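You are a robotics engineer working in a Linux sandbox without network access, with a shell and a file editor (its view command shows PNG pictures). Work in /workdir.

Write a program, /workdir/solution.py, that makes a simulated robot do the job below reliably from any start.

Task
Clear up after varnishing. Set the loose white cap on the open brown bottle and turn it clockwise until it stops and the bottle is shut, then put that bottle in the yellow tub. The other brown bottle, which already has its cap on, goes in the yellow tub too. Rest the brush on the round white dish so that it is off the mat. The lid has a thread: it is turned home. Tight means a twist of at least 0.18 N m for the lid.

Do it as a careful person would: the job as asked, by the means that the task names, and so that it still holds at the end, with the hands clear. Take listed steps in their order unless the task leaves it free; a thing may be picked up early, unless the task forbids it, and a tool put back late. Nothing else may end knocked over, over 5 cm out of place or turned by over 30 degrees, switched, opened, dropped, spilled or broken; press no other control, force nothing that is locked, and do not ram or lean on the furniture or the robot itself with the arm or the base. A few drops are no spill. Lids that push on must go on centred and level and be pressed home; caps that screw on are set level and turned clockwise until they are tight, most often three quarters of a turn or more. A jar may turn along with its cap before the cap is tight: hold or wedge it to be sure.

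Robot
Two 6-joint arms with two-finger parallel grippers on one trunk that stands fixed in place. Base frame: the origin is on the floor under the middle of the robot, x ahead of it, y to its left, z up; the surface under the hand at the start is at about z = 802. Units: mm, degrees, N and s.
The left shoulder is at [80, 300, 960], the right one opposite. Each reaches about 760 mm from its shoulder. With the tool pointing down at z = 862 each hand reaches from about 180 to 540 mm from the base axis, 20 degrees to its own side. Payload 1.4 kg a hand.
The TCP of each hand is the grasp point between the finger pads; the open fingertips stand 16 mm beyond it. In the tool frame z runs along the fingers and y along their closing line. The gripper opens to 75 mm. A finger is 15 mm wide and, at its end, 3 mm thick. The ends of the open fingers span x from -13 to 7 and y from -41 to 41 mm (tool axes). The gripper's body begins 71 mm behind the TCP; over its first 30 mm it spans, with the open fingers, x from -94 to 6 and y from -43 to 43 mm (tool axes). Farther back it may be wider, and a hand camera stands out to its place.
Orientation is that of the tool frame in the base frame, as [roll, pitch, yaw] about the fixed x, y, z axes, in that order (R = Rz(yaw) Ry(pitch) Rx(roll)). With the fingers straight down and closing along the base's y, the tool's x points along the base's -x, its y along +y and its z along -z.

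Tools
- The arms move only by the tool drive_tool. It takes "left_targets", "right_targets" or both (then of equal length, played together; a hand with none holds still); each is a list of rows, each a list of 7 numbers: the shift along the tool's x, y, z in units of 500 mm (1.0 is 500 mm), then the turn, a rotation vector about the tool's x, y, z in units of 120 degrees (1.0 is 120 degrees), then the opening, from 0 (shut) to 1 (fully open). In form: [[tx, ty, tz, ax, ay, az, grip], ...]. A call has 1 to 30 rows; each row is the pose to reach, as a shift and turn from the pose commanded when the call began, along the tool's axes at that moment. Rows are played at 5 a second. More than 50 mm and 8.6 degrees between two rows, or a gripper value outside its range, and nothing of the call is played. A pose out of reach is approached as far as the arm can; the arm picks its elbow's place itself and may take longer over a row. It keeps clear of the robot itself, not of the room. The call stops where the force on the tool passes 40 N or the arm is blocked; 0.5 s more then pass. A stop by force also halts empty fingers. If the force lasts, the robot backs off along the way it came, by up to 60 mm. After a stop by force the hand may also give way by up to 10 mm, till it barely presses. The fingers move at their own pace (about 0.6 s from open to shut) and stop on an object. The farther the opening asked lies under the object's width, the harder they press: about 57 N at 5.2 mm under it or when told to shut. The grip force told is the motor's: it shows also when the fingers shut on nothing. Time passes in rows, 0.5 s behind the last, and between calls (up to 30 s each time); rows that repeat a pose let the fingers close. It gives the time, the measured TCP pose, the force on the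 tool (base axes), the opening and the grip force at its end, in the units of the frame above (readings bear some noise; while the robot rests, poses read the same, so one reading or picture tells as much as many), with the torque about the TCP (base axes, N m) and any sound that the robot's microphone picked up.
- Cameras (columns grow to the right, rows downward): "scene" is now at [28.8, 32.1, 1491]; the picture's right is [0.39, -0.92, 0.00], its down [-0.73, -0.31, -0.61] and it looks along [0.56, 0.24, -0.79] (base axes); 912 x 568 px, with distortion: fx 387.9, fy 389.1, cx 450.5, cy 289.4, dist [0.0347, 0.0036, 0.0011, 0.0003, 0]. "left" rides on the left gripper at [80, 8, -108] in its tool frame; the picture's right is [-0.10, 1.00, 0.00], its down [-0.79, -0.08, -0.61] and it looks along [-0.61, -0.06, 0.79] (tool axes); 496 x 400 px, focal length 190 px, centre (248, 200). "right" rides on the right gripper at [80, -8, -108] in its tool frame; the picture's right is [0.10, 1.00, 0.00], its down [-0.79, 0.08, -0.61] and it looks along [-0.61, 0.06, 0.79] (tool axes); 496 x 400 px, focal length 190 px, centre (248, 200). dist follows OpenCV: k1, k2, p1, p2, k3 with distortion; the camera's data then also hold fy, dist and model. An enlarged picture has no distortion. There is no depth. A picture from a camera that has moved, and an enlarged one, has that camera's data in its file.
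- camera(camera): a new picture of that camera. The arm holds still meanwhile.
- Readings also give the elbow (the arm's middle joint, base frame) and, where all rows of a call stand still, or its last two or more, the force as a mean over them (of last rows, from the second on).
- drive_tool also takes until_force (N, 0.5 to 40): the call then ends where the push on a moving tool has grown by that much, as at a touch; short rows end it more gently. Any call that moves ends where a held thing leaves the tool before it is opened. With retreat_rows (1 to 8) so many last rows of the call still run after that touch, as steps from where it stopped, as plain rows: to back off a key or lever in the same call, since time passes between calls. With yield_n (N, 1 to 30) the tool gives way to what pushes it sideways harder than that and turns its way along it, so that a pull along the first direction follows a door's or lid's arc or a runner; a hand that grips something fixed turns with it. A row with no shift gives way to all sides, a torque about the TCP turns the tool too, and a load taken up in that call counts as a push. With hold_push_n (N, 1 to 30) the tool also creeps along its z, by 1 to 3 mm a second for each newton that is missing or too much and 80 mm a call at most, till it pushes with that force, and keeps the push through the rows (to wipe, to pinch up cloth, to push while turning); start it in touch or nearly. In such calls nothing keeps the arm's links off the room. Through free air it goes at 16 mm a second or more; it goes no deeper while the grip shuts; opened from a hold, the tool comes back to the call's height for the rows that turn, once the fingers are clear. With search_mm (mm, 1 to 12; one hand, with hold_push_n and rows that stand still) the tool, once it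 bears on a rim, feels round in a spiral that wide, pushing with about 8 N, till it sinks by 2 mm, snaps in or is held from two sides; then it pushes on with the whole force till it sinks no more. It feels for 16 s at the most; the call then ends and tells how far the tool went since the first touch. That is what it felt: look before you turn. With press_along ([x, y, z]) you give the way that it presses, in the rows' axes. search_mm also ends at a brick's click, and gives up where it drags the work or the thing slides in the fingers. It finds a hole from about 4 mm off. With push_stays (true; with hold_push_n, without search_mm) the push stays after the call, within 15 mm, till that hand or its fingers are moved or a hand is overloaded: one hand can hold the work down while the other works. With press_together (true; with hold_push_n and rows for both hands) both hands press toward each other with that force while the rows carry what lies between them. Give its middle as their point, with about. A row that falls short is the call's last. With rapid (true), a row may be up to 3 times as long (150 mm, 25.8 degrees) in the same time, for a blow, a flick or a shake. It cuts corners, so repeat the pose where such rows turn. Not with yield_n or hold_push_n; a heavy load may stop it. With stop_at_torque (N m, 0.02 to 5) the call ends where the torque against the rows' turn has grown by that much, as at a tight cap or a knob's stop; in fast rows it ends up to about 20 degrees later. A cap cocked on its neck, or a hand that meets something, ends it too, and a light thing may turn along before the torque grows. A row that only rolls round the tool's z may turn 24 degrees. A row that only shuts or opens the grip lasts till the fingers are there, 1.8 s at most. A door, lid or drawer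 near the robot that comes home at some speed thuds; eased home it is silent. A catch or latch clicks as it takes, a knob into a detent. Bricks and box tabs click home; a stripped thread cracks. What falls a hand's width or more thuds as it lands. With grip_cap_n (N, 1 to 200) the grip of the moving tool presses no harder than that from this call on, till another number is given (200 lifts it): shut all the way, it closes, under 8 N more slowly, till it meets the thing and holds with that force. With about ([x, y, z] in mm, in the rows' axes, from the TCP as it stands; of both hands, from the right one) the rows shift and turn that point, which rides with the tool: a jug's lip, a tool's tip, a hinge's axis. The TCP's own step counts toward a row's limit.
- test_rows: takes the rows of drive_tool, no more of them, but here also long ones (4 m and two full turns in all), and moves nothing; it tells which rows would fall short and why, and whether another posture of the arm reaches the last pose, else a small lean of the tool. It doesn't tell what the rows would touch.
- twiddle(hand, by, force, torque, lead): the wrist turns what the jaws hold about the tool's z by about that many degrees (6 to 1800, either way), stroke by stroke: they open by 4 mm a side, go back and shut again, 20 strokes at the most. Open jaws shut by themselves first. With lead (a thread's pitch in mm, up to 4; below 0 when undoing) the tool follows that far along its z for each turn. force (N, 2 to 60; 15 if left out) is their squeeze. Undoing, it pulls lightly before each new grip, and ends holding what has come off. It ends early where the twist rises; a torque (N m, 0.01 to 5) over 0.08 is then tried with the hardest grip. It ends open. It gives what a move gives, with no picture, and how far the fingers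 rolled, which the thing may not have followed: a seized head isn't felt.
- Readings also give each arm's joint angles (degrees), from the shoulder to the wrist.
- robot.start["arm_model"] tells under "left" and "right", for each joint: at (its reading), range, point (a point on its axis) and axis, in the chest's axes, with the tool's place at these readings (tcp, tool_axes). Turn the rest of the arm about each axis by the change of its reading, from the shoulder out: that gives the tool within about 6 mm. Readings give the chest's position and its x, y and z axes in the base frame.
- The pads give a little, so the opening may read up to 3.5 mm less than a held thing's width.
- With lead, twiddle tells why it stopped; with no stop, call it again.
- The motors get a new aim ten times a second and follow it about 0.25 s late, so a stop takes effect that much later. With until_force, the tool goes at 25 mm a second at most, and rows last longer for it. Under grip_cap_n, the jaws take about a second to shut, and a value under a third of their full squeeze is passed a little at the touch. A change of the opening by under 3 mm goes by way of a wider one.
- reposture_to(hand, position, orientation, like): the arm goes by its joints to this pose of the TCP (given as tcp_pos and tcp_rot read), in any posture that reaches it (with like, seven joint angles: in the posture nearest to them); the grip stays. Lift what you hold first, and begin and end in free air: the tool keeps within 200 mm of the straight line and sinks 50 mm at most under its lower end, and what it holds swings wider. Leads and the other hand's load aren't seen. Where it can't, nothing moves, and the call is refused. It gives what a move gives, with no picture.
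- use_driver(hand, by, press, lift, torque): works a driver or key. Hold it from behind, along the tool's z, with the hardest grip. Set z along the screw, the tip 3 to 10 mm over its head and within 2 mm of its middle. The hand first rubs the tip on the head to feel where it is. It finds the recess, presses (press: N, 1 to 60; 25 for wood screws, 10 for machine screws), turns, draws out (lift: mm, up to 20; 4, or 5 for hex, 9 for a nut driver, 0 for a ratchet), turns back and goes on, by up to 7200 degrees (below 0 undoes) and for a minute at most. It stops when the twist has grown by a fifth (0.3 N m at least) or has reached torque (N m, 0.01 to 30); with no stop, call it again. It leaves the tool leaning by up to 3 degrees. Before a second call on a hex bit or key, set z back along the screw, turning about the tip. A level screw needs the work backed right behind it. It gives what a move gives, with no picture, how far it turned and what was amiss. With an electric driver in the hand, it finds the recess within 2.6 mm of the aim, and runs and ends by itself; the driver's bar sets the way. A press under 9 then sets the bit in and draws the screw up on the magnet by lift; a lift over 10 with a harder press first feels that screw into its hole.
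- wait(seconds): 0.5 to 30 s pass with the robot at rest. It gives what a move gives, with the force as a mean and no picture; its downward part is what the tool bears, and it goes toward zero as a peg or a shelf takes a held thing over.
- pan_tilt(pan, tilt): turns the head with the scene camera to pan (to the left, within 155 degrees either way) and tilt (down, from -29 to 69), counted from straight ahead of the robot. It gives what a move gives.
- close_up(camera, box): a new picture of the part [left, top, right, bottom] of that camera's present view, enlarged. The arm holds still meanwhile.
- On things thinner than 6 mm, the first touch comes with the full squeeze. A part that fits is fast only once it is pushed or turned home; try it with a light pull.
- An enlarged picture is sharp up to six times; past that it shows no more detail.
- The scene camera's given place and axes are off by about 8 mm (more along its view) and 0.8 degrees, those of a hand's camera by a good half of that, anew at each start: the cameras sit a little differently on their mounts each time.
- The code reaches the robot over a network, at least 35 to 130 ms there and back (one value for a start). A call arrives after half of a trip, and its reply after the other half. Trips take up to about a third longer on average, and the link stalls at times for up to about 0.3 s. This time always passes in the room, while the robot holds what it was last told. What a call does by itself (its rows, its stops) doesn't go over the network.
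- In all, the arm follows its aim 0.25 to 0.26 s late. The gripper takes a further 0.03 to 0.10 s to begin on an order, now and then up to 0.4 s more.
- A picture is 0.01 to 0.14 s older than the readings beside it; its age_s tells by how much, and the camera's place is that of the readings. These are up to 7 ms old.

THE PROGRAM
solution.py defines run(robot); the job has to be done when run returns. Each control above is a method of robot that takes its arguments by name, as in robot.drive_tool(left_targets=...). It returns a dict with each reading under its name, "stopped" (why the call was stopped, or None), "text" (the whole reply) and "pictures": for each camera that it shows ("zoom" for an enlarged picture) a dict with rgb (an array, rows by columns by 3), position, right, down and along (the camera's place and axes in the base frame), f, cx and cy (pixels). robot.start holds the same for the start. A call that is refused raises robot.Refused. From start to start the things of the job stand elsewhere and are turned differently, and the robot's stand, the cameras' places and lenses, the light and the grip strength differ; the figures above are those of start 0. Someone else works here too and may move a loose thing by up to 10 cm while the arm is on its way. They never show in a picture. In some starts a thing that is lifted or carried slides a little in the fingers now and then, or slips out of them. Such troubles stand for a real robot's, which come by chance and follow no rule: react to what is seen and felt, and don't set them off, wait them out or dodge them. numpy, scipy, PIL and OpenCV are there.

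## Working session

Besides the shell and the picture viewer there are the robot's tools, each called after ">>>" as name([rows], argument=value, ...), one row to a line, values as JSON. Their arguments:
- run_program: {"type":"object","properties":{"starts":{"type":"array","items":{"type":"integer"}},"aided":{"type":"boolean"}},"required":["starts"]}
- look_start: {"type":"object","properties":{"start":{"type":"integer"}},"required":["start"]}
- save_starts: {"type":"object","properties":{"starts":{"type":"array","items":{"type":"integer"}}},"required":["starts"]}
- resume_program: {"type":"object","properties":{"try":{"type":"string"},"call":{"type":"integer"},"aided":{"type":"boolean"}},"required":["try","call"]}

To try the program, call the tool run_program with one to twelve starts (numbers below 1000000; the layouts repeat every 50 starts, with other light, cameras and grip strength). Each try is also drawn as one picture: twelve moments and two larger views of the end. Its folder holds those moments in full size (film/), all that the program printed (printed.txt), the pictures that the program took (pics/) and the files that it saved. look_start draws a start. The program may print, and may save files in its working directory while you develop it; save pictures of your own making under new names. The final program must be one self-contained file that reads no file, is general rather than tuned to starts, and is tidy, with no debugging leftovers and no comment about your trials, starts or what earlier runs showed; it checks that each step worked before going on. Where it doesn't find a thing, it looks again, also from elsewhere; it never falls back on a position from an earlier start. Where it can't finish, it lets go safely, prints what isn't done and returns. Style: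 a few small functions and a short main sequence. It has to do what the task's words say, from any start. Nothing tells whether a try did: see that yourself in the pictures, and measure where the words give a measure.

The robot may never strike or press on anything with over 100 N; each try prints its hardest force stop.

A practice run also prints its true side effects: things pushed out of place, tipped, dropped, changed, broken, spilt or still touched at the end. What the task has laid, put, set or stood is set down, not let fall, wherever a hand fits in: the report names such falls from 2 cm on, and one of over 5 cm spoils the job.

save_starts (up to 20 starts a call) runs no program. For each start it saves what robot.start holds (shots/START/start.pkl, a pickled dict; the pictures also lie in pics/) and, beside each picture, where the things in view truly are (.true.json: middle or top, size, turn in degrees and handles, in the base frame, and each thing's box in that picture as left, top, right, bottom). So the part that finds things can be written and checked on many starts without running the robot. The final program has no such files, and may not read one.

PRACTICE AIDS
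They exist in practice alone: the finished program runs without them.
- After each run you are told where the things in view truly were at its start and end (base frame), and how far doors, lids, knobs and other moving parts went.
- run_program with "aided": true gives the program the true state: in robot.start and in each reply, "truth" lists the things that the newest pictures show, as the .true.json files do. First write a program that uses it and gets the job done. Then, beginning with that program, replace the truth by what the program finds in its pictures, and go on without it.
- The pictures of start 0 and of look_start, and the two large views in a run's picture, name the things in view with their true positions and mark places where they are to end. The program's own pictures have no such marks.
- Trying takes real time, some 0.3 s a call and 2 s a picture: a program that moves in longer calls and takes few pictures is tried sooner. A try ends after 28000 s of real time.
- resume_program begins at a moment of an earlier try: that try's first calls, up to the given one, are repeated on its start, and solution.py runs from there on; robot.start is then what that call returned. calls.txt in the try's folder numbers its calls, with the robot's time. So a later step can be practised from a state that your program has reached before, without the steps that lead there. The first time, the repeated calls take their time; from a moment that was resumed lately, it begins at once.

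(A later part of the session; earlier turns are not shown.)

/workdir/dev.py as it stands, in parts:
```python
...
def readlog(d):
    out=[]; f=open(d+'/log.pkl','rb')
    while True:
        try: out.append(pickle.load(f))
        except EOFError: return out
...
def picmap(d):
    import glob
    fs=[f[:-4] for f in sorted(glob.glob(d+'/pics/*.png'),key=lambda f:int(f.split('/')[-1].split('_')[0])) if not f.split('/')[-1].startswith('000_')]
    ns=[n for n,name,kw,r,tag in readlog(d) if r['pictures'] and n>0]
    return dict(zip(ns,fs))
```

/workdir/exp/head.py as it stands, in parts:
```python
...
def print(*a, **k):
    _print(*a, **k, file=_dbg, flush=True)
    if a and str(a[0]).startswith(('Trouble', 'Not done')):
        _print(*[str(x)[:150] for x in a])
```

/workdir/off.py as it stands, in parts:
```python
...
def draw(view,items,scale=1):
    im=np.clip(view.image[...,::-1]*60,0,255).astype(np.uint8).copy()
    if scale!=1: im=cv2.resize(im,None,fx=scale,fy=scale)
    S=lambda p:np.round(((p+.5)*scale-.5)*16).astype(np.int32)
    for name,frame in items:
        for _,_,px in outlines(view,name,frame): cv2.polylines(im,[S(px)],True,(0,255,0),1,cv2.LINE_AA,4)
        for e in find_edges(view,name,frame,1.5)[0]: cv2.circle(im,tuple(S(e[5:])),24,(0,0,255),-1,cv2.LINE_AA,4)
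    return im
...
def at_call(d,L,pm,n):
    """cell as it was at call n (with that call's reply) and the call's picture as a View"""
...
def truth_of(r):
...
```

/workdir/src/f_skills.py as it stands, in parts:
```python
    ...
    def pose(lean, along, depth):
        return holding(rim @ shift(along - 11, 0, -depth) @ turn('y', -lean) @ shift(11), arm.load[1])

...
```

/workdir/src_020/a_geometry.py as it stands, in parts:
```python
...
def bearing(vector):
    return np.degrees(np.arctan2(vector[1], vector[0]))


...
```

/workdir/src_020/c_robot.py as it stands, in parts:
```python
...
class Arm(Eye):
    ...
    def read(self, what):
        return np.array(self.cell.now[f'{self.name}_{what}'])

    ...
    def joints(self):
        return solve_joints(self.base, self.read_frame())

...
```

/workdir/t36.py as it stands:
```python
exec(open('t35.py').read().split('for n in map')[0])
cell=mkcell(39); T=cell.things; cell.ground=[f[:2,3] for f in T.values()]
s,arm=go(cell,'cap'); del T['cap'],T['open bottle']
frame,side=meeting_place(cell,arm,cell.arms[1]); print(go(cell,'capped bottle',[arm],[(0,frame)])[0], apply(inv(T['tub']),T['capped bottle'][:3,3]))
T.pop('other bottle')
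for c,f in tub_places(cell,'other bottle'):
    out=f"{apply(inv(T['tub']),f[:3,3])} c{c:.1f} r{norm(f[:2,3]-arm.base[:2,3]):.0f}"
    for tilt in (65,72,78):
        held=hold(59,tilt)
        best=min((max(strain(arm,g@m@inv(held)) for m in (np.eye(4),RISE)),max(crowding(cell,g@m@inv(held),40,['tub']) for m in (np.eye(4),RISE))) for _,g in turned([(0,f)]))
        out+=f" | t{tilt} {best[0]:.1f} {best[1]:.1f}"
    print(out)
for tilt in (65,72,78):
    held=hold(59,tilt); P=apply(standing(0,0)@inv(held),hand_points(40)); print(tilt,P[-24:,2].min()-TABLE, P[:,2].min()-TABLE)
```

View /workdir/runs/020_start14/film.png

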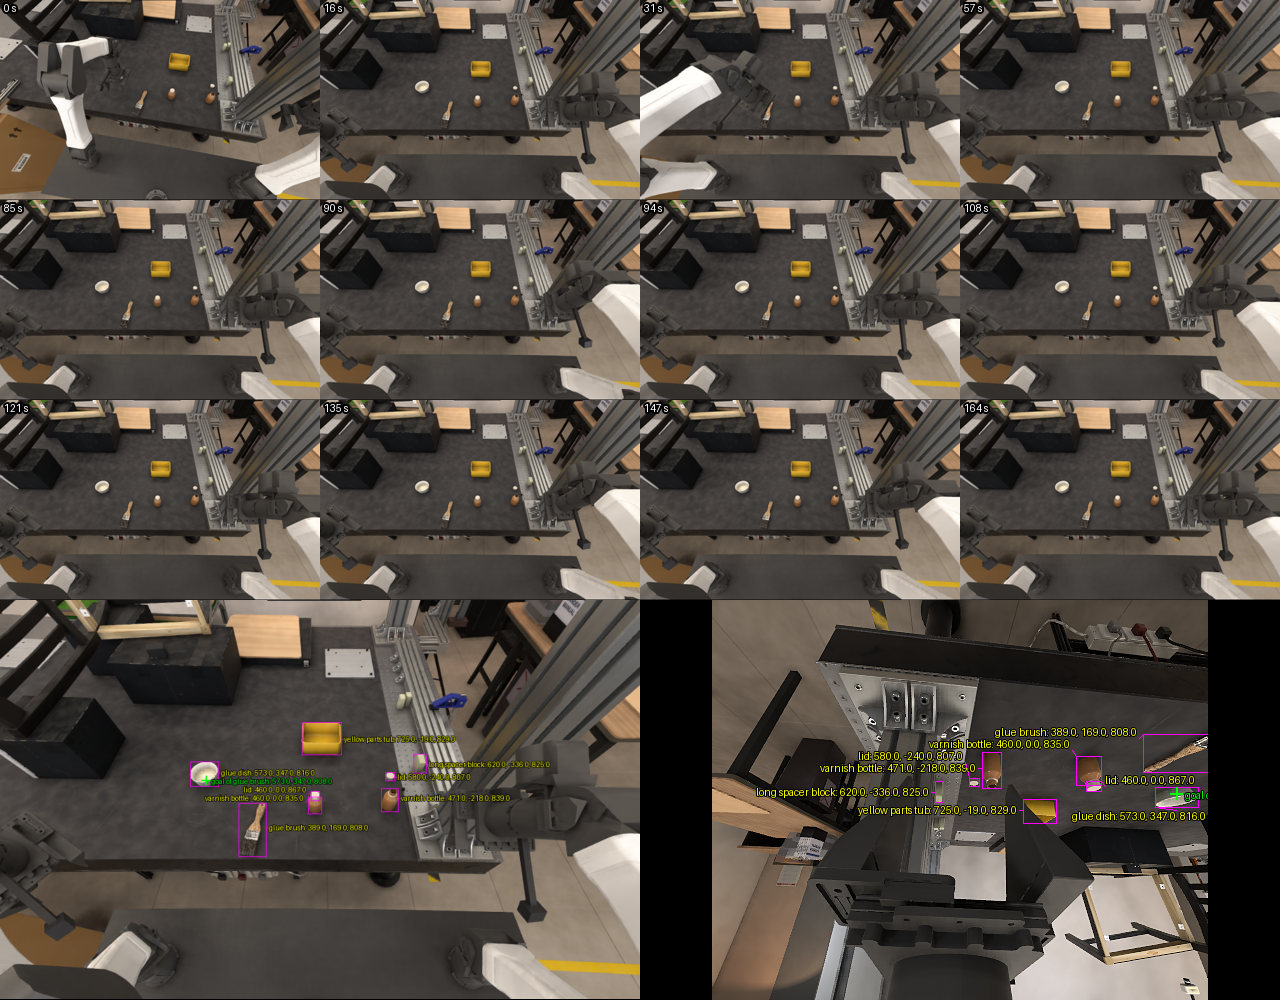

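```bash
cd /workdir && cat runs/020_start14/printed.txt | head -40; head -80 runs/020_start14/dbg.txt; ls runs/020_start14/pics | head -80
```

```text
Trouble: the right arm was stopped: stopped in row 9 (right hand): the force on the tool passed its limit at 55 N (the readings are from after the stop); the c
Trouble: the right arm was stopped: stopped in row 8 (right hand): the force on the tool passed its limit at 48 N (the readings are from after the stop); the c
Trouble: the right arm was stopped: stopped in row 7 (right hand): the force on the tool passed its limit at 40 N (the readings are from after the stop); the c
Trouble: the right arm was stopped: stopped in row 9 (right hand): the force on the tool passed its limit at 54 N (the readings are from after the stop); the c
Trouble: the right arm was stopped: stopped in row 9 (right hand): the force on the tool passed its limit at 49 N (the readings are from after the stop); the c
Trouble: the right arm was stopped: stopped in row 9 (right hand): the force on the tool passed its limit at 54 N (the readings are from after the stop); the c
Trouble: the right arm was stopped: stopped in row 8 (right hand): the force on the tool passed its limit at 57 N (the readings are from after the stop); the c
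Trouble: the right arm was stopped: stopped in row 8 (right hand): the force on the tool passed its limit at 48 N (the readings are from after the stop); the c
Not done: the cap belongs at the open bottle.
Not done: the capped bottle belongs at the tub.
Not done: the other bottle belongs at the tub.
Not done: the brush belongs at the dish.
      scene tub credit 0 score 0.75 z 0.3 [739.45 -18.28]
      scene open bottle credit 0 score 0.96 z -12.9 [ 480.74 -216.95]
      scene other bottle credit 0 score 0.93 z -8.4 [466.23  -1.48]
      scene dish credit 0 score 0.91 z -3.4 [579.15 345.81]
      scene brush credit 0 score 0.92 z -4.5 [396.55 170.46]
      scene cap credit 0 score 0.72 z -4.2 [ 583.83 -241.39]
      scene cap credit 0 score 0.31 z -0.2 [ 539.36 -392.64]
      scene cap credit 0 score 0.27 z 4.8 [266.95 117.34]
      scene cap credit 0 score 0.27 z 1.2 [268.26 168.59]
learned left 3
learned left 4
learned left 6
learned left 4
[-0.01  0.7  -0.92  3.55 -0.76  0.37 -0.06 -0.07  0.17 -3.43 -3.01 -4.44 -0.14 -0.48  0.06]
learned right 4
learned right 5
learned right 5
learned right 3
[ 1.09 -0.44 -0.12 -0.2   0.38 -0.93  0.44 -0.01  0.11  1.87  2.18  0.89  0.52 -0.37  0.2 ]
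      scene tub credit 0.2 score 1.03 z 0.5 [720.92  -8.03]
   stock tub moved 0.1
      scene dish credit 0.2 score 1.11 z -3.8 [562.44 355.56]
   stock dish moved 0.1
      scene other bottle credit 0.2 score 1.11 z -4.5 [455.99   6.12]
   stock other bottle moved 0.2
      scene brush credit 0.2 score 1.07 z -7.9 [383.64 173.46]
   stock brush moved 0.2
      scene open bottle credit 0.2 score 1.09 z -0.4 [ 471.24 -212.34]
   stock open bottle moved 0.0
      scene cap credit 0.2 score 0.90 z -4.6 [ 581.66 -232.91]
   unseen []
STATE stock0 after call 50
Trouble: the right arm was stopped: stopped in row 9 (right hand): the force on the tool passed its limit at 55 N (the readings are from after the stop); the commanded pose is now the measured one
   at call 52 clock: 90.3
left_tcp_pos: [173.6, 456.4, 1015.4]
left_tcp_rot: [-178.9, 29.7, -124.8]
left_wrist_force: [0.5, -0.1, -0.6]
left_wrist_torque: [0.02, 0.01, 0.03]
left_finger_gap: 74.8
left_gripper_force: 0.0
left_joint angles: [-55.0, -34.6, 0.0, 122.6, 62.4, 89.0, 0.2]
left_elbow: [-13.8, 194.0, 1177.0]
right_tcp_pos: [263.2, -301.2, 996.0]
right_tcp_rot: [179.7, 13.4, -179.3]
right_wrist_force: [-0.5, 1.2, 1.0]
right_wrist_torque: [-0.04, 0.16, -0.09]
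right_finger_gap: 50.0
right_gripper_force: 0.1
right_joint angles: [-0.6, -17.8, 0.0, 115.0, 69.4, 89.4, -1.2]
right_elbow: [1.5, -297.2, 1210.6]
right joints allow a turn about the tool's z of: [130.0, -120.0]
chest position: [0.2, 0.2, 960.0]
chest axes: [[1.0, 0.0003, -0.0001], [-0.0003, 1.0, 0.0], [0.0001, 0.0, 1.0]]
head pan, tilt: [-0.1, 56.1]
stops so far: 1, the hardest at 55 N
stopped in row 9 (right hand): the force on the tool passed its limit at 55 N (the readings are from after the stop); the commanded pose is now the measured one
      scene tub credit 0.2 score 1.07 z 1.0 [720.99  -8.27]
   stock tub moved 0.0
      scene dish credit 0.2 score 1.10 z -3.7 [562.54 355.61]
   stock dish moved 0.0
      scene other bottle credit 0.2 score 1.11 z -4.3 [456.04   6.15]
   stock other bottle moved 0.0
      scene brush credit 0.2 score 1.12 z -4.7 [383.72 173.47]
   stock brush moved 0.2
      scene open bottle credit 0.2 score 1.11 z -0.8 [ 471.32 -212.34]
   stock open bottle moved 0.0
      scene cap credit 0.2 score 0.91 z -4.5 [ 587.51 -234.91]
   unseen []
STATE stock1 after call 63
Trouble: the right arm was stopped: stopped in row 8 (right hand): the force on the tool passed its limit at 48 N (the readings are from after the stop); the commanded pose is now the measured one
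   at call 65 clock: 99.3
left_tcp_pos: [173.8, 456.2, 1015.3]
left_tcp_rot: [-178.9, 29.7, -124.9]
left_wrist_force: [-1.3, 1.4, 0.0]
left_wrist_torque: [0.0, -0.01, -0.06]
left_finger_gap: 74.8
left_gripper_force: 0.0
left_joint angles: [-54.8, -34.6, 0.0, 122.6, 62.4, 89.1, 0.3]
left_elbow: [-14.9, 195.4, 1176.8]
right_tcp_pos: [289.3, -298.2, 1004.2]
000_left.json
000_left.png
000_right.json
000_right.png
000_scene.json
000_scene.png
010_scene.json
010_scene.png
011_zoom.json
011_zoom.png
012_zoom.json
012_zoom.png
013_zoom.json
013_zoom.png
014_zoom.json
014_zoom.png
015_zoom.json
015_zoom.png
016_zoom.json
016_zoom.png
017_zoom.json
017_zoom.png
018_zoom.json
018_zoom.png
019_zoom.json
019_zoom.png
023_zoom.json
023_zoom.png
026_left.json
026_left.png
028_left.json
028_left.png
031_left.json
031_left.png
033_left.json
033_left.png
040_zoom.json
040_zoom.png
043_right.json
043_right.png
045_right.json
045_right.png
048_right.json
048_right.png
050_right.json
050_right.png
053_scene.json
053_scene.png
054_scene.json
054_scene.png
055_zoom.json
055_zoom.png
056_zoom.json
056_zoom.png
057_zoom.json
057_zoom.png
058_zoom.json
058_zoom.png
059_zoom.json
059_zoom.png
060_zoom.json
060_zoom.png
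064_scene.json
064_scene.png
068_scene.json
068_scene.png
069_zoom.json
069_zoom.png
070_zoom.json
070_zoom.png
071_zoom.json
071_zoom.png
072_zoom.json
072_zoom.png
073_zoom.json
073_zoom.png
074_zoom.json
074_zoom.png
077_scene.json
077_scene.png
```

```bash
cd /workdir && cat runs/020_start24/printed.txt | head -20; grep -v '^left_\|^right_\|^chest\|^head\|^stops\|^right joints\|^left joints' runs/020_start24/dbg.txt | sed -n 1,140p | cut -c1-220
```

```text
Trouble: the brush does not stay put
Trouble: the brush does not stay put
Trouble: the brush does not stay put
Trouble: the brush does not stay put
Trouble: the brush does not stay put
Trouble: the brush does not stay put
Not done: the brush belongs at the dish.
      scene tub credit 0 score 0.85 z 10.3 [ 656.45 -207.88]
      scene open bottle credit 0 score 0.98 z -11.5 [ 402.37 -297.2 ]
      scene other bottle credit 0 score 0.91 z -7.0 [ 411.04 -145.66]
      scene dish credit 0 score 0.95 z -4.4 [519.34  86.09]
      scene brush credit 0 score 0.88 z 4.4 [349.25  69.02]
      scene cap credit 0 score 0.78 z -5.2 [ 534.53 -387.24]
   no fingertips
learned left 3
learned left 5
learned left 4
learned left 4
[-0.1   0.84 -0.84  2.49 -0.59  0.15 -0.   -0.06  0.12 -3.97 -0.3   9.22 -0.47 -0.02 -0.12]
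learned right 5
learned right 3
learned right 3
learned right 2
[ 0.95 -1.27  0.08 -2.2  -0.39 -1.28  0.76  0.    0.21 -5.62  3.45  4.93  0.32  0.43  0.32]
      scene tub credit 0.2 score 0.97 z 0.0 [ 643.14 -185.85]
   stock tub moved 0.2
      scene dish credit 0.2 score 1.15 z -4.5 [520.    97.97]
   stock dish moved 0.2
      scene other bottle credit 0.2 score 1.07 z -4.5 [ 414.97 -134.98]
   stock other bottle moved 0.0
      scene brush credit 0.2 score 1.03 z 0.9 [349.44  73.89]
   stock brush moved 0.3
      scene open bottle credit 0.2 score 1.15 z -1.9 [ 405.57 -285.58]
   stock open bottle moved 0.1
      scene cap credit 0.2 score 0.97 z -5.3 [ 539.8  -371.95]
   unseen []
STATE stock0 after call 49
      right cap credit 0.2 score 1.06 z -2.4 [ 540.3  -371.57]
   right sees cap at [ 541.62 -371.53  798.61] was [ 539.62 -371.7   801.  ]
      right cap credit 0.2 score 0.99 z 0.6 [ 543.11 -369.15]
   right sees cap at [ 542.78 -369.49  799.23] was [ 541.62 -371.53  798.61]
   settled 11 [-0.87 -0.71  2.51  0.01 -0.1 ]
at cap     t107.2 pose [ 540.04 -370.19  819.5     0.01   19.9 ] lag [ 0.15  1.94  0.47 -1.07 -0.22  0.1 ] F [-8.7  0.8  5.6] M [0.08 0.04 0.02] gap 50.0  
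lifted     t111.4 pose [ 539.79 -370.23  915.65   -0.02   19.42] lag [-0.05 -1.03 -0.45  0.15 -0.2  -0.04] F [-0.2  0.7 -2.7] M [-0.03 -0.01 -0.01] gap 24.2  
      right open bottle credit 0.2 score 1.11 z 0.0 [ 405.73 -281.84]
   right sees open bottle at [ 405.57 -281.83  801.17] was [ 405.39 -285.16  800.96]
      right open bottle credit 0.2 score 0.99 z -0.3 [ 405.46 -281.92]
   right sees open bottle at [ 405.53 -281.88  801.11] was [ 405.57 -281.83  801.17]
STATE over after call 77
   load cap (array([-1.45, -0.27,  0.8 , -0.47,  1.09, -0.  ]), np.float64(0.9161961131312758))
   aim: bottle [ 0.14 -0.73 -0.07]
   settled 2 [-0.43  0.22 -0.64  0.1  -0.06]
   hook (0, 0) [ 2.72 -1.29 -5.38]
pressed    t137.0 pose [ 406.84 -282.52  890.68   15.18   20.89] lag [-0.07  1.94  0.83  1.36  0.1  -0.25] F [-3.9 -0.2  6.7] M [ 0.   -0.09 -0.06] gap 24.2  
turned     t147.4 pose [ 407.21 -282.53  890.12  -74.78   21.3 ] lag [ 0.17  1.73  0.82 -0.25 -0.89  0.58] F [-1.2 -1.6  6.7] M [ 0.   -0.07  0.03] gap 24.2  
hanging    t151.2 pose [ 405.86 -284.61  924.73  -75.11   21.4 ] lag [-0.12 -0.81 -0.38 -0.02 -0.14 -0.01] F [-0.2 -0.7 -3.3] M [ 0.03 -0.06 -0.01] gap 24.2  
STATE hanging after call 94
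   load capped bottle (array([-1.23,  0.68, -0.19,  0.08,  0.59,  0.  ]), np.float64(0.8604651162790697))
   settled 0 [-0.89 -0.58  1.36 -0.17 -0.36]
   settled 0 [-1.04  0.15  0.11 -0.18 -0.25]
helper     t177.9 pose [ 373.87 -206.19  915.33  -75.18   84.75] lag [-0.18  0.87 -0.41 -0.18 -0.3  -0.22] F [-2.4  4.4  1.2] M [-0.03 -0.08 -0.03] gap 75.0  
STATE both after call 106
   take [ 5.06 -0.46  4.4  -0.05 -0.2   0.  ]
   settled 1 [ 0.02  0.52 -1.05  0.01 -0.14]
16:0.07 32:0.03 48:0.08 64:0.06 80:0.12 96:0.06 112:0.05    take [ 6.23 -1.09  2.02 -0.82  0.15  0.  ]
   settled 0 [-0.62 -0.48  0.79 -0.09 -0.05]
16:0.09 32:0.06 48:0.10 64:0.22 74:0.32 78:0.40 82:0.29 87:0.50 91:0.72    take [ 8.54 -0.68  0.85 -1.29  1.16  0.  ]
   settled 2 [-0.88 -0.16 -0.65 -0.13 -0.27]
      right tub credit 0.2 score 0.69 z 1.6 [ 642.79 -188.11]
      right tub credit 0 score 0.26 z 4.0 [ 645.07 -183.69]
   right sees tub at [ 643.07 -188.11  801.1 ] was [ 642.96 -185.67  800.99]
      right tub credit 0.2 score 0.87 z 1.4 [ 644.13 -187.62]
   right sees tub at [ 643.08 -187.68  802.6 ] was [ 643.07 -188.11  801.1 ]
   settled 2 [-0.81 -0.05 -0.47  0.05 -0.02]
set        t279.8 pose [ 612.58 -160.55  885.42   11.69   42.91] lag [-0.08  0.94  0.16  0.53  0.01  0.04] F [-0.8 -0.1  2.1] M [0.   0.05 0.01] gap 24.4  
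      scene tub credit 0.2 score 1.08 z 0.7 [ 641.71 -185.46]
   stock tub moved 3.3
      scene dish credit 0.2 score 1.15 z -4.3 [520.01  97.95]
   stock dish moved 0.0
      scene other bottle credit 0.2 score 1.09 z -4.7 [ 414.98 -134.98]
   stock other bottle moved 0.0
      scene brush credit 0.2 score 1.09 z 1.0 [349.44  74.02]
   stock brush moved 0.1
      scene capped bottle credit 0.2 score 0.72 z -8.2 [ 610.8  -161.61]
      scene capped bottle credit 0 score 0.52 z -5.8 [ 617.08 -162.65]
   stock capped bottle moved 7.0
   unseen []
STATE stock1 after call 177
      right other bottle credit 0.2 score 1.09 z -0.0 [ 413.93 -125.77]
   right sees other bottle at [ 413.97 -125.73  801.1 ] was [ 414.97 -134.68  800.96]
      right other bottle credit 0.2 score 1.01 z 0.0 [ 413.59 -126.2 ]
   right sees other bottle at [ 413.64 -126.3   801.36] was [ 413.97 -125.73  801.1 ]
   settled 0 [-1.09 -0.73 -0.41  0.01 -0.28]
at other bottle t301.5 pose [ 410.79 -133.62  875.21   75.01   49.72] lag [-0.19  0.65  0.45 -0.82  0.08  0.09] F [ 1.5 -0.7  2. ] M [-0.02  0.08  0.  ] gap 50.4  
lifted     t305.5 pose [ 408.85 -133.12  971.54   75.14   49.83] lag [ 0.06 -0.45 -0.89  0.51  0.23 -0.12] F [ 0.4 -0.7 -3.4] M [ 0.05 -0.03  0.06] gap 24.6  
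      right tub credit 0.2 score 0.69 z -0.3 [ 642.09 -185.51]
      right tub credit 0 score 0.49 z 1.1 [ 642.85 -184.69]
   right sees tub at [ 642.1  -185.54  802.27] was [ 641.4  -185.07  802.58]
      right tub credit 0.2 score 0.78 z -0.1 [ 641.95 -184.98]
   right sees tub at [ 641.85 -185.14  802.15] was [ 642.1  -185.54  802.27]
   settled 6 [-0.41  0.    0.14  0.06 -0.11]
set        t323.0 pose [ 623.7  -222.94  876.55   26.64   48.64] lag [-0.08  0.95  0.17  0.34  0.06 -0.07] F [-2.3 -0.4  1.5] M [ 0.01  0.02 -0.01] gap 24.6  
      scene tub credit 0.2 score 0.99 z 1.9 [ 642.22 -185.78]
   stock tub moved 0.4
      scene dish credit 0.2 score 1.15 z -4.6 [520.01  97.96]
   stock dish moved 0.0
      scene other bottle credit 0.2 score 0.67 z -4.6 [ 623.48 -224.89]
      scene other bottle credit 0 score 0.46 z -2.9 [ 628.  -225.7]
   stock other bottle moved 7.4
      scene brush credit 0.2 score 1.06 z 1.6 [349.44  73.96]
   stock brush moved 0.1
      scene capped bottle credit 0.2 score 0.71 z -8.3 [ 611.23 -161.81]
      scene capped bottle credit 0 score 0.51 z -6.1 [ 617.15 -162.74]
   stock capped bottle moved 0.1
   unseen []
STATE stock2 after call 214
      right brush credit 0.2 score 0.92 z -1.0 [352.21  83.95]
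   right sees brush at [352.69  85.24 800.06] was [349.71  74.36 801.05]
      right brush credit 0.2 score 0.89 z -1.2 [359.82  98.52]
   right sees brush at [358.96 104.36 798.86] was [352.69  85.24 800.06]
      right brush credit 0.2 score 0.91 z 2.2 [354.01  83.37]
   right sees brush at [353.32  81.06 801.06] was [358.96 104.36 798.86]
      right brush credit 0.2 score 0.98 z -0.7 [353.8   81.66]
   right sees brush at [354.5   82.59 800.28] was [353.32  81.06 801.06]
      right brush credit 0.2 score 0.93 z 0.6 [357.41 100.26]
   right sees brush at [357.07  99.15 800.95] was [354.5   82.59 800.28]
      right brush credit 0.2 score 0.90 z 0.5 [352.29  81.95]
   right sees brush at [353.83  80.73 801.42] was [357.07  99.15 800.95]
Trouble: the brush does not stay put
   at call 238 clock: 359.7
      scene tub credit 0.2 score 0.99 z 1.2 [ 642.25 -185.7 ]
   stock tub moved 0.1
      scene dish credit 0.2 score 1.14 z -4.6 [520.01  97.95]
   stock dish moved 0.0
      scene other bottle credit 0.2 score 0.67 z -4.7 [ 620.63 -223.59]
      scene other bottle credit 0 score 0.47 z -3.3 [ 627.53 -225.19]
   stock other bottle moved 0.0
      scene brush credit 0.2 score 1.01 z 0.9 [349.25  73.88]
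   stock brush moved 8.2
      scene capped bottle credit 0.2 score 0.73 z -8.1 [ 611.22 -161.7 ]
      scene capped bottle credit 0 score 0.53 z -6.0 [ 617.03 -162.65]
   stock capped bottle moved 0.1
   unseen []
STATE stock3 after call 251
      right brush credit 0.2 score 0.92 z -1.7 [351.91  83.42]
   right sees brush at [353.09  85.44 799.79] was [349.44  74.34 801.44]
      right brush credit 0.2 score 0.90 z -0.7 [360.42  99.79]
```

View /workdir/runs/020_start24/film.png

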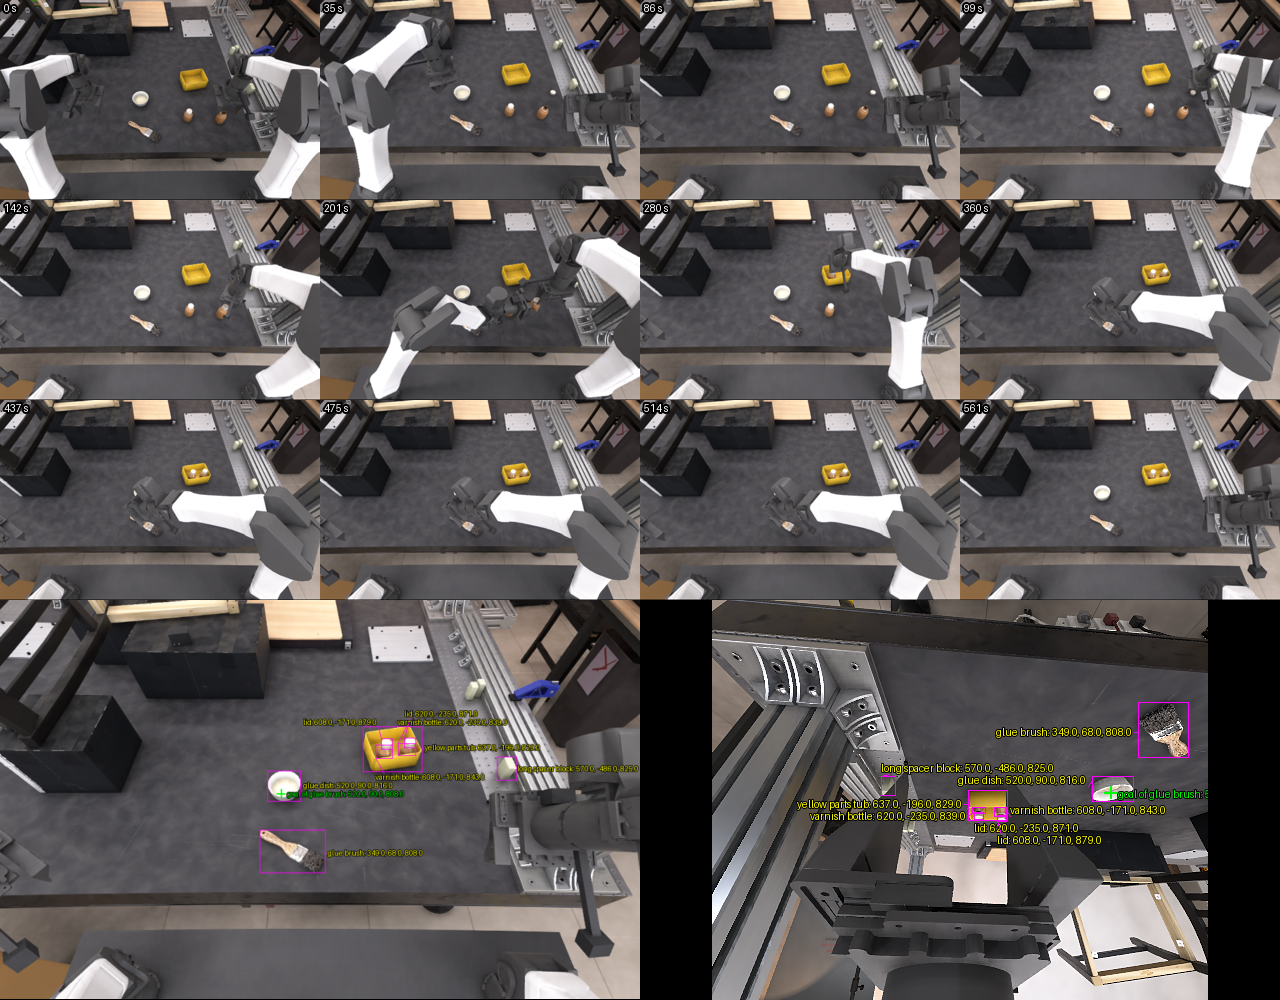

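```bash
cd /workdir && cat > t37.py <<'E'
exec(open('off.py').read())
d='runs/020_start24'; L=dev.readlog(d); pm=dev.picmap(d)
ims=[]
for n in range(215,239):
    name,kw=L[n][1:3]
    if name in('camera','close_up'):
        cell,view=at_call(d,L,pm,n)
        arm=cell.arms[0]
        after=L[n+1][4]['things']['brush']
        print(n,name,kw.get('box'),arm.pose(),arm.joints(),cell.things['brush'][:3,3],after[:3,3],bearing(after[:,0]),truth_of(L[n][3]).get('brush',{}).get('centre'),truth_of(L[n][3]).get('brush',{}).get('yaw'))
        if len(ims)<6: ims.append(draw(view,[('brush',after)]))
cv2.imwrite('v/a.png',np.vstack([np.hstack(ims[0::2]),np.hstack(ims[1::2])]))
E
python3 t37.py
```

```text
217 camera None [335.46  51.9  914.42  59.47  43.81] [49.28 14.49 98.96 25.19 -5.99 -5.42] [349.71  74.36 801.05] [349.71  74.36 801.05] -120.60106571565093 [349.0, 68.0, 808.0] -121.0
218 close_up [203, 66, 305, 149] [335.46  51.9  914.42  59.47  43.81] [49.28 14.49 98.96 25.19 -5.99 -5.42] [349.71  74.36 801.05] [352.69  85.24 800.06] -120.88764283967743 [349.0, 68.0, 808.0] -121.0
220 camera None [337.86  63.53 839.89  59.14  43.95] [ 50.15  24.79 104.42   9.14  -5.27  -4.44] [352.69  85.24 800.06] [352.69  85.24 800.06] -120.88764283967743 [349.0, 68.0, 808.0] -121.0
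221 close_up [203, 141, 286, 207] [337.86  63.53 839.89  59.14  43.95] [ 50.15  24.79 104.42   9.14  -5.27  -4.44] [352.69  85.24 800.06] [358.96 104.36 798.86] -124.71738811010954 [349.0, 68.0, 808.0] -121.0
225 camera None [342.75  82.44 914.39  55.27  43.62] [52.1  20.13 91.41 26.87 -1.33 -0.15] [358.96 104.36 798.86] [358.96 104.36 798.86] -124.71738811010954 [349.0, 68.0, 808.0] -121.0
226 close_up [173, 29, 311, 141] [342.75  82.44 914.39  55.27  43.62] [52.1  20.13 91.41 26.87 -1.33 -0.15] [358.96 104.36 798.86] [353.32  81.06 801.06] -120.17481162331451 [349.0, 68.0, 808.0] -121.0
229 camera None [339.23  58.45 914.72  59.77  43.99] [49.4  15.88 97.19 25.39 -6.13 -5.53] [353.32  81.06 801.06] [353.32  81.06 801.06] -120.17481162331451 [349.0, 68.0, 808.0] -121.0
230 close_up [196, 56, 308, 146] [339.23  58.45 914.72  59.77  43.99] [49.4  15.88 97.19 25.39 -6.13 -5.53] [353.32  81.06 801.06] [354.5   82.59 800.28] -121.14411172249487 [349.0, 68.0, 808.0] -121.0
232 camera None [338.25  61.06 839.46  59.34  43.66] [ 49.84  24.65 104.55   9.49  -5.58  -4.85] [354.5   82.59 800.28] [354.5   82.59 800.28] -121.14411172249487 [349.0, 68.0, 808.0] -121.0
233 close_up [209, 142, 292, 209] [338.25  61.06 839.46  59.34  43.66] [ 49.84  24.65 104.55   9.49  -5.58  -4.85] [354.5   82.59 800.28] [357.07  99.15 800.95] -124.20782239163636 [349.0, 68.0, 808.0] -121.0
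237 camera None [341.02  78.6  914.53  55.87  43.83] [51.85 19.2  92.78 26.25 -1.9  -0.79] [357.07  99.15 800.95] [357.07  99.15 800.95] -124.20782239163636 [349.0, 68.0, 808.0] -121.0
238 close_up [177, 34, 311, 142] [341.02  78.6  914.53  55.87  43.83] [51.85 19.2  92.78 26.25 -1.9  -0.79] [357.07  99.15 800.95] [353.83  80.73 801.42] -119.41823796739482 [349.0, 68.0, 808.0] -121.0
```

View /workdir/v/a.png

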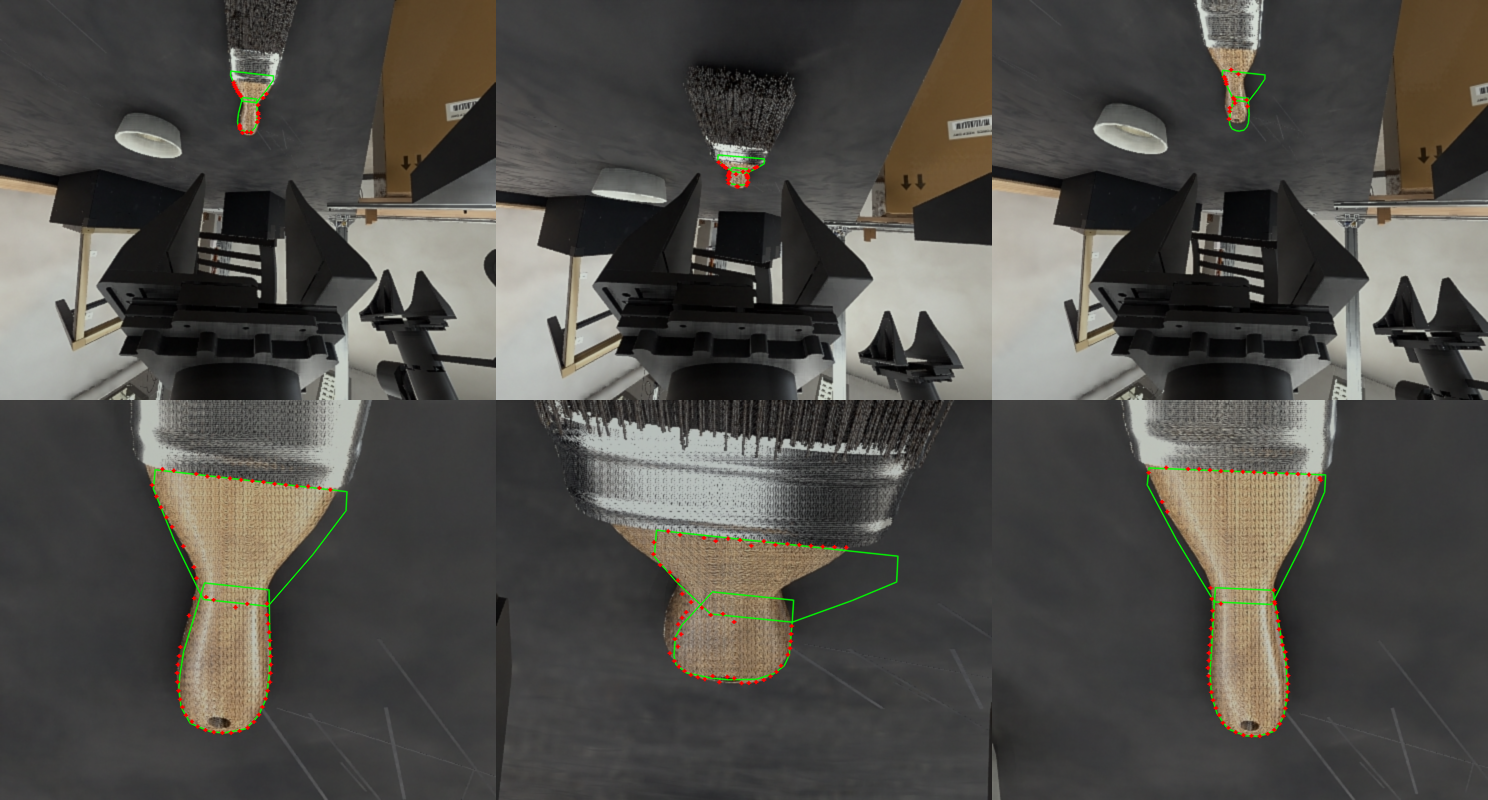

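```bash
cd /workdir && cat runs/020_start39/printed.txt | head -20; grep -v '^left_\|^right_\|^chest\|^head\|^stops\|^right joints\|^left joints' runs/020_start39/dbg.txt | grep -v credit | sed -n 1,90p | cut -c1-220; python3 t36.py
```

```text
Trouble: the other bottle cannot be brought to the tub
Trouble: the other bottle cannot be brought to the tub
Trouble: the other bottle cannot be brought to the tub
Trouble: the other bottle cannot be brought to the tub
Trouble: the other bottle cannot be brought to the tub
Trouble: the other bottle cannot be brought to the tub
Trouble: the other bottle cannot be brought to the tub
Not done: the other bottle belongs at the tub.
Not done: the brush belongs at the dish.
learned left 2
learned left 3
learned left 3
learned left 5
[-0.89 -1.02 -0.6  -3.3  -0.84  1.35  0.63 -0.06  0.27 -2.8  -1.17  2.19  0.09  0.34  0.25]
   no fingertips
learned right 4
learned right 3
learned right 1
learned right 4
[-0.79  0.64 -1.34  0.64  0.5  -0.93  0.04 -0.1   0.2  -7.64 -1.35  7.72 -0.16  0.19 -0.2 ]
   stock tub moved 0.3
   stock dish moved 0.2
   stock other bottle moved 0.2
   stock brush moved 0.2
   stock open bottle moved 0.2
   unseen []
STATE stock0 after call 50
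   right sees cap at [ 649.9  -370.82  799.13] was [ 656.65 -373.24  801.  ]
   right sees cap at [ 651.29 -367.82  798.99] was [ 649.9  -370.82  799.13]
   settled 0 [-0.19 -0.67  1.6  -0.03  0.04]
at cap     t97.7 pose [ 645.36 -370.02  817.11   14.97   44.04] lag [ 0.32  0.82  0.41 -0.47  0.25  0.16] F [-0.4 -1.   2.4] M [0.04 0.09 0.05] gap 50.0  
lifted     t101.9 pose [ 645.26 -370.38  912.98   14.77   43.52] lag [ 0.03 -1.14 -0.21  0.19 -0.14 -0.02] F [-6.2  1.4 -2.3] M [ 0.02 -0.09  0.  ] gap 24.2  
   right sees open bottle at [ 592.12 -285.14  800.68] was [ 589.87 -286.91  800.97]
   right sees open bottle at [ 591.92 -285.23  800.04] was [ 592.12 -285.14  800.68]
STATE over after call 68
   load cap (array([-1.62,  0.19,  1.27, -0.34,  0.53, -0.  ]), np.float64(0.8289952420934789))
   aim: bottle [-0.08 -0.21  0.01]
   settled 0 [ 0.03 -0.73 -0.16 -0.29 -0.42]
   hook (0, 0) [ 2.58 -2.63 -4.01]
pressed    t126.9 pose [ 590.88 -288.13  886.75   30.02   44.28] lag [ 0.01  2.61  1.23  4.28  1.34 -0.21] F [-4.9  0.5  5.2] M [ 0.   -0.06 -0.03] gap 24.2  
turned     t137.3 pose [ 591.37 -284.04  886.48  -60.28   44.53] lag [ 0.3   2.3   1.47  1.36 -2.65  0.16] F [-5.  -2.2  4.9] M [-0.04 -0.11  0.02] gap 24.2  
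hanging    t141.8 pose [ 591.38 -287.36  921.28  -60.55   45.24] lag [-0.1  -0.08 -0.98  0.82 -0.2   0.12] F [-0.8 -0.4 -1.1] M [-0.07 -0.06  0.  ] gap 24.2  
STATE hanging after call 83
   load capped bottle (array([-0.04,  0.34,  0.84,  0.47, -2.54, -0.02]), np.float64(0.8089887640449438))
   settled 1 [-1.01 -0.13 -1.49  0.05 -0.51]
   settled 1 [ 0.06  0.03 -1.78 -0.19  0.1 ]
helper     t169.3 pose [ 374.45 -205.13  910.59  -75.19   85.1 ] lag [ 0.07  0.49 -0.47  0.79 -0.24 -0.11] F [-3.   3.4  2.5] M [-0.03 -0.09  0.02] gap 75.2  
STATE both after call 97
   take [-1.25  2.12 -2.47  1.03  2.17  0.  ]
   settled 0 [-0.44  0.43  0.79 -0.06 -0.05]
16:0.06 32:0.04 48:0.05 64:0.11 80:0.08 96:0.12 112:0.05    take [-1.04  2.89 -6.    1.62  0.6   0.  ]
   settled 4 [ 0.62 -0.5   0.87  0.04  0.24]
16:0.00 32:0.09 48:0.10 64:0.28 70:0.31 74:0.40 78:0.44 82:0.40    take None
   settled 11 [ 0.58 -0.08  0.17 -0.04  0.09]
   scene sees tub at [ 804.14 -133.    801.01] was [ 803.98 -132.96  801.  ]
   scene sees tub at [ 803.96 -132.91  801.  ] was [ 804.14 -133.    801.01]
   settled 0 [-0.77 -0.58 -1.32 -0.23 -0.66]
set        t286.5 pose [ 716.18 -145.83  884.18   20.09   71.53] lag [-0.03  1.37  0.2   1.52  0.12  0.01] F [-4.2  0.   2.6] M [-0.05  0.05 -0.05] gap 24.8  
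   stock tub moved 10.3
   stock dish moved 0.0
   stock other bottle moved 0.0
   stock brush moved 0.1
   stock capped bottle moved 4.8
   unseen []
STATE stock1 after call 183
   right sees other bottle at [ 535.42 -124.41  799.02] was [ 532.99 -125.4   800.96]
   right sees other bottle at [ 536.44 -125.49  798.66] was [ 535.42 -124.41  799.02]
   settled 0 [-0.88 -0.37 -0.64 -0.06  0.02]
at other bottle t311.0 pose [ 530.91 -127.11  873.71   14.94   37.02] lag [-0.24  0.8  -0.06  0.02 -0.25 -0.1 ] F [1.  1.2 2.1] M [-0.03  0.04 -0.01] gap 49.8  
lifted     t315.0 pose [ 530.44 -128.08  970.49   14.88   36.3 ] lag [-0.1  -1.12 -0.16 -0.2  -0.14  0.12] F [-4.4 -0.7 -4. ] M [ 0.03 -0.11 -0.02] gap 24.3  
   settled 4 [-0.42  0.02 -0.33 -0.1  -0.25]
set        t326.9 pose [ 532.83 -181.5   873.05   14.93   36.08] lag [-0.01  0.81  0.19  0.63  0.07  0.06] F [-0.7  0.6  2. ] M [-0.05  0.02 -0.02] gap 24.3  
   right sees other bottle at [ 537.72 -180.35  797.73] was [ 537.17 -180.21  801.  ]
   right sees other bottle at [ 537.83 -180.18  797.78] was [ 537.72 -180.35  797.73]
   settled 0 [-0.71  0.16 -0.38 -0.12 -0.28]
at other bottle t338.6 pose [ 533.71 -181.12  873.16   14.87   35.78] lag [-0.02  0.58  0.5  -0.61 -0.26 -0.27] F [-1.   0.   2.4] M [-0.03  0.08 -0.04] gap 50.3  
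lifted     t342.7 pose [ 532.65 -180.73  970.54   15.17   35.36] lag [ 0.12 -0.86 -0.76  0.34  0.17 -0.05] F [-0.2  0.5 -2.4] M [ 0.03 -0.04  0.  ] gap 24.3  
   settled 2 [-0.48  1.03 -1.27 -0.06 -0.15]
set        t352.5 pose [ 533.33 -180.61  872.85   14.82   35.98] lag [0.02 0.87 0.18 0.68 0.03 0.01] F [-2.1 -1.5  2.3] M [-0.01  0.1   0.03] gap 24.3  
   right sees other bottle at [ 535.9  -179.67  798.43] was [ 537.68 -179.55  801.  ]
   right sees other bottle at [ 536.49 -180.89  797.49] was [ 535.9  -179.67  798.43]
   settled 0 [-1.27 -0.24 -0.76 -0.16 -0.28]
at other bottle t365.1 pose [ 531.53 -182.18  872.47   14.77   35.98] lag [-0.25  0.68  0.25 -0.45 -0.27 -0.4 ] F [-1.   0.2  1.1] M [ 0.01  0.05 -0.04] gap 50.2  
lifted     t369.1 pose [ 530.53 -182.79  970.07   15.07   35.46] lag [ 0.07 -0.82 -0.89  0.53  0.13  0.09] F [-4.3 -0.4 -3.9] M [ 0.05 -0.11 -0.03] gap 24.3  
   settled 1 [-0.91 -0.99 -0.76 -0.06 -0.35]
set        t378.0 pose [ 530.35 -181.46  871.2    14.97   35.49] lag [-0.2   0.85 -0.1   0.68  0.02 -0.01] F [-0.4 -0.1  2.3] M [-0.01  0.12  0.02] gap 24.3  
Trouble: the other bottle cannot be brought to the tub
   at call 238 clock: 381.1
   stock tub moved 0.0
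   stock dish moved 0.0
   stock other bottle moved 5.4
   stock brush moved 0.0
   stock capped bottle moved 0.0
   unseen []
STATE stock2 after call 249
   right sees other bottle at [ 534.36 -179.55  796.69] was [ 529.41 -181.53  800.97]
   right sees other bottle at [ 534.54 -180.87  797.38] was [ 534.36 -179.55  796.69]
   settled 0 [-0.37 -0.8   0.55 -0.02 -0.08]
at other bottle t400.9 pose [ 531.12 -182.58  873.7    15.12   35.68] lag [-0.15  0.76  0.36 -0.45 -0.18 -0.14] F [0.5 0.7 1.9] M [-0.06  0.06 -0.02] gap 50.5  
r t72 c3.5+3.3 r321/716 e40 [-32. -15.   4.]
[-0. 15.  4.] c3.6 r769 | t65 inf 0.1 | t72 inf 0.8 | t78 inf inf
[ 16. -15.   4.] c1.9 r764 | t65 inf 0.0 | t72 inf 0.8 | t78 4.7 inf
[16. 15.  4.] c2.1 r782 | t65 inf 0.0 | t72 inf 0.8 | t78 inf inf
[ 32. -15.   4.] c0.7 r777 | t65 inf 0.0 | t72 inf 0.8 | t78 inf inf
[32. 15.  4.] c1.9 r794 | t65 inf 0.0 | t72 inf 0.8 | t78 inf inf
[ 0. 23.  4.] c3.3 r774 | t65 inf 0.0 | t72 inf 0.8 | t78 inf inf
[ 19. -23.   4.] c2.4 r762 | t65 inf 0.0 | t72 inf 0.8 | t78 3.8 inf
[19. 23.  4.] c3.4 r789 | t65 inf 0.0 | t72 inf 0.8 | t78 inf inf
[ 38. -23.   4.] c1.7 r777 | t65 inf 0.0 | t72 inf 0.8 | t78 inf inf
[38. 23.  4.] c3.5 r804 | t65 inf 0.0 | t72 inf 0.8 | t78 inf inf
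65 27.815479209177624 27.815479209177624
72 10.677469655372875 10.677469655372875
78 -3.448306530081709 -3.448306530081709
```

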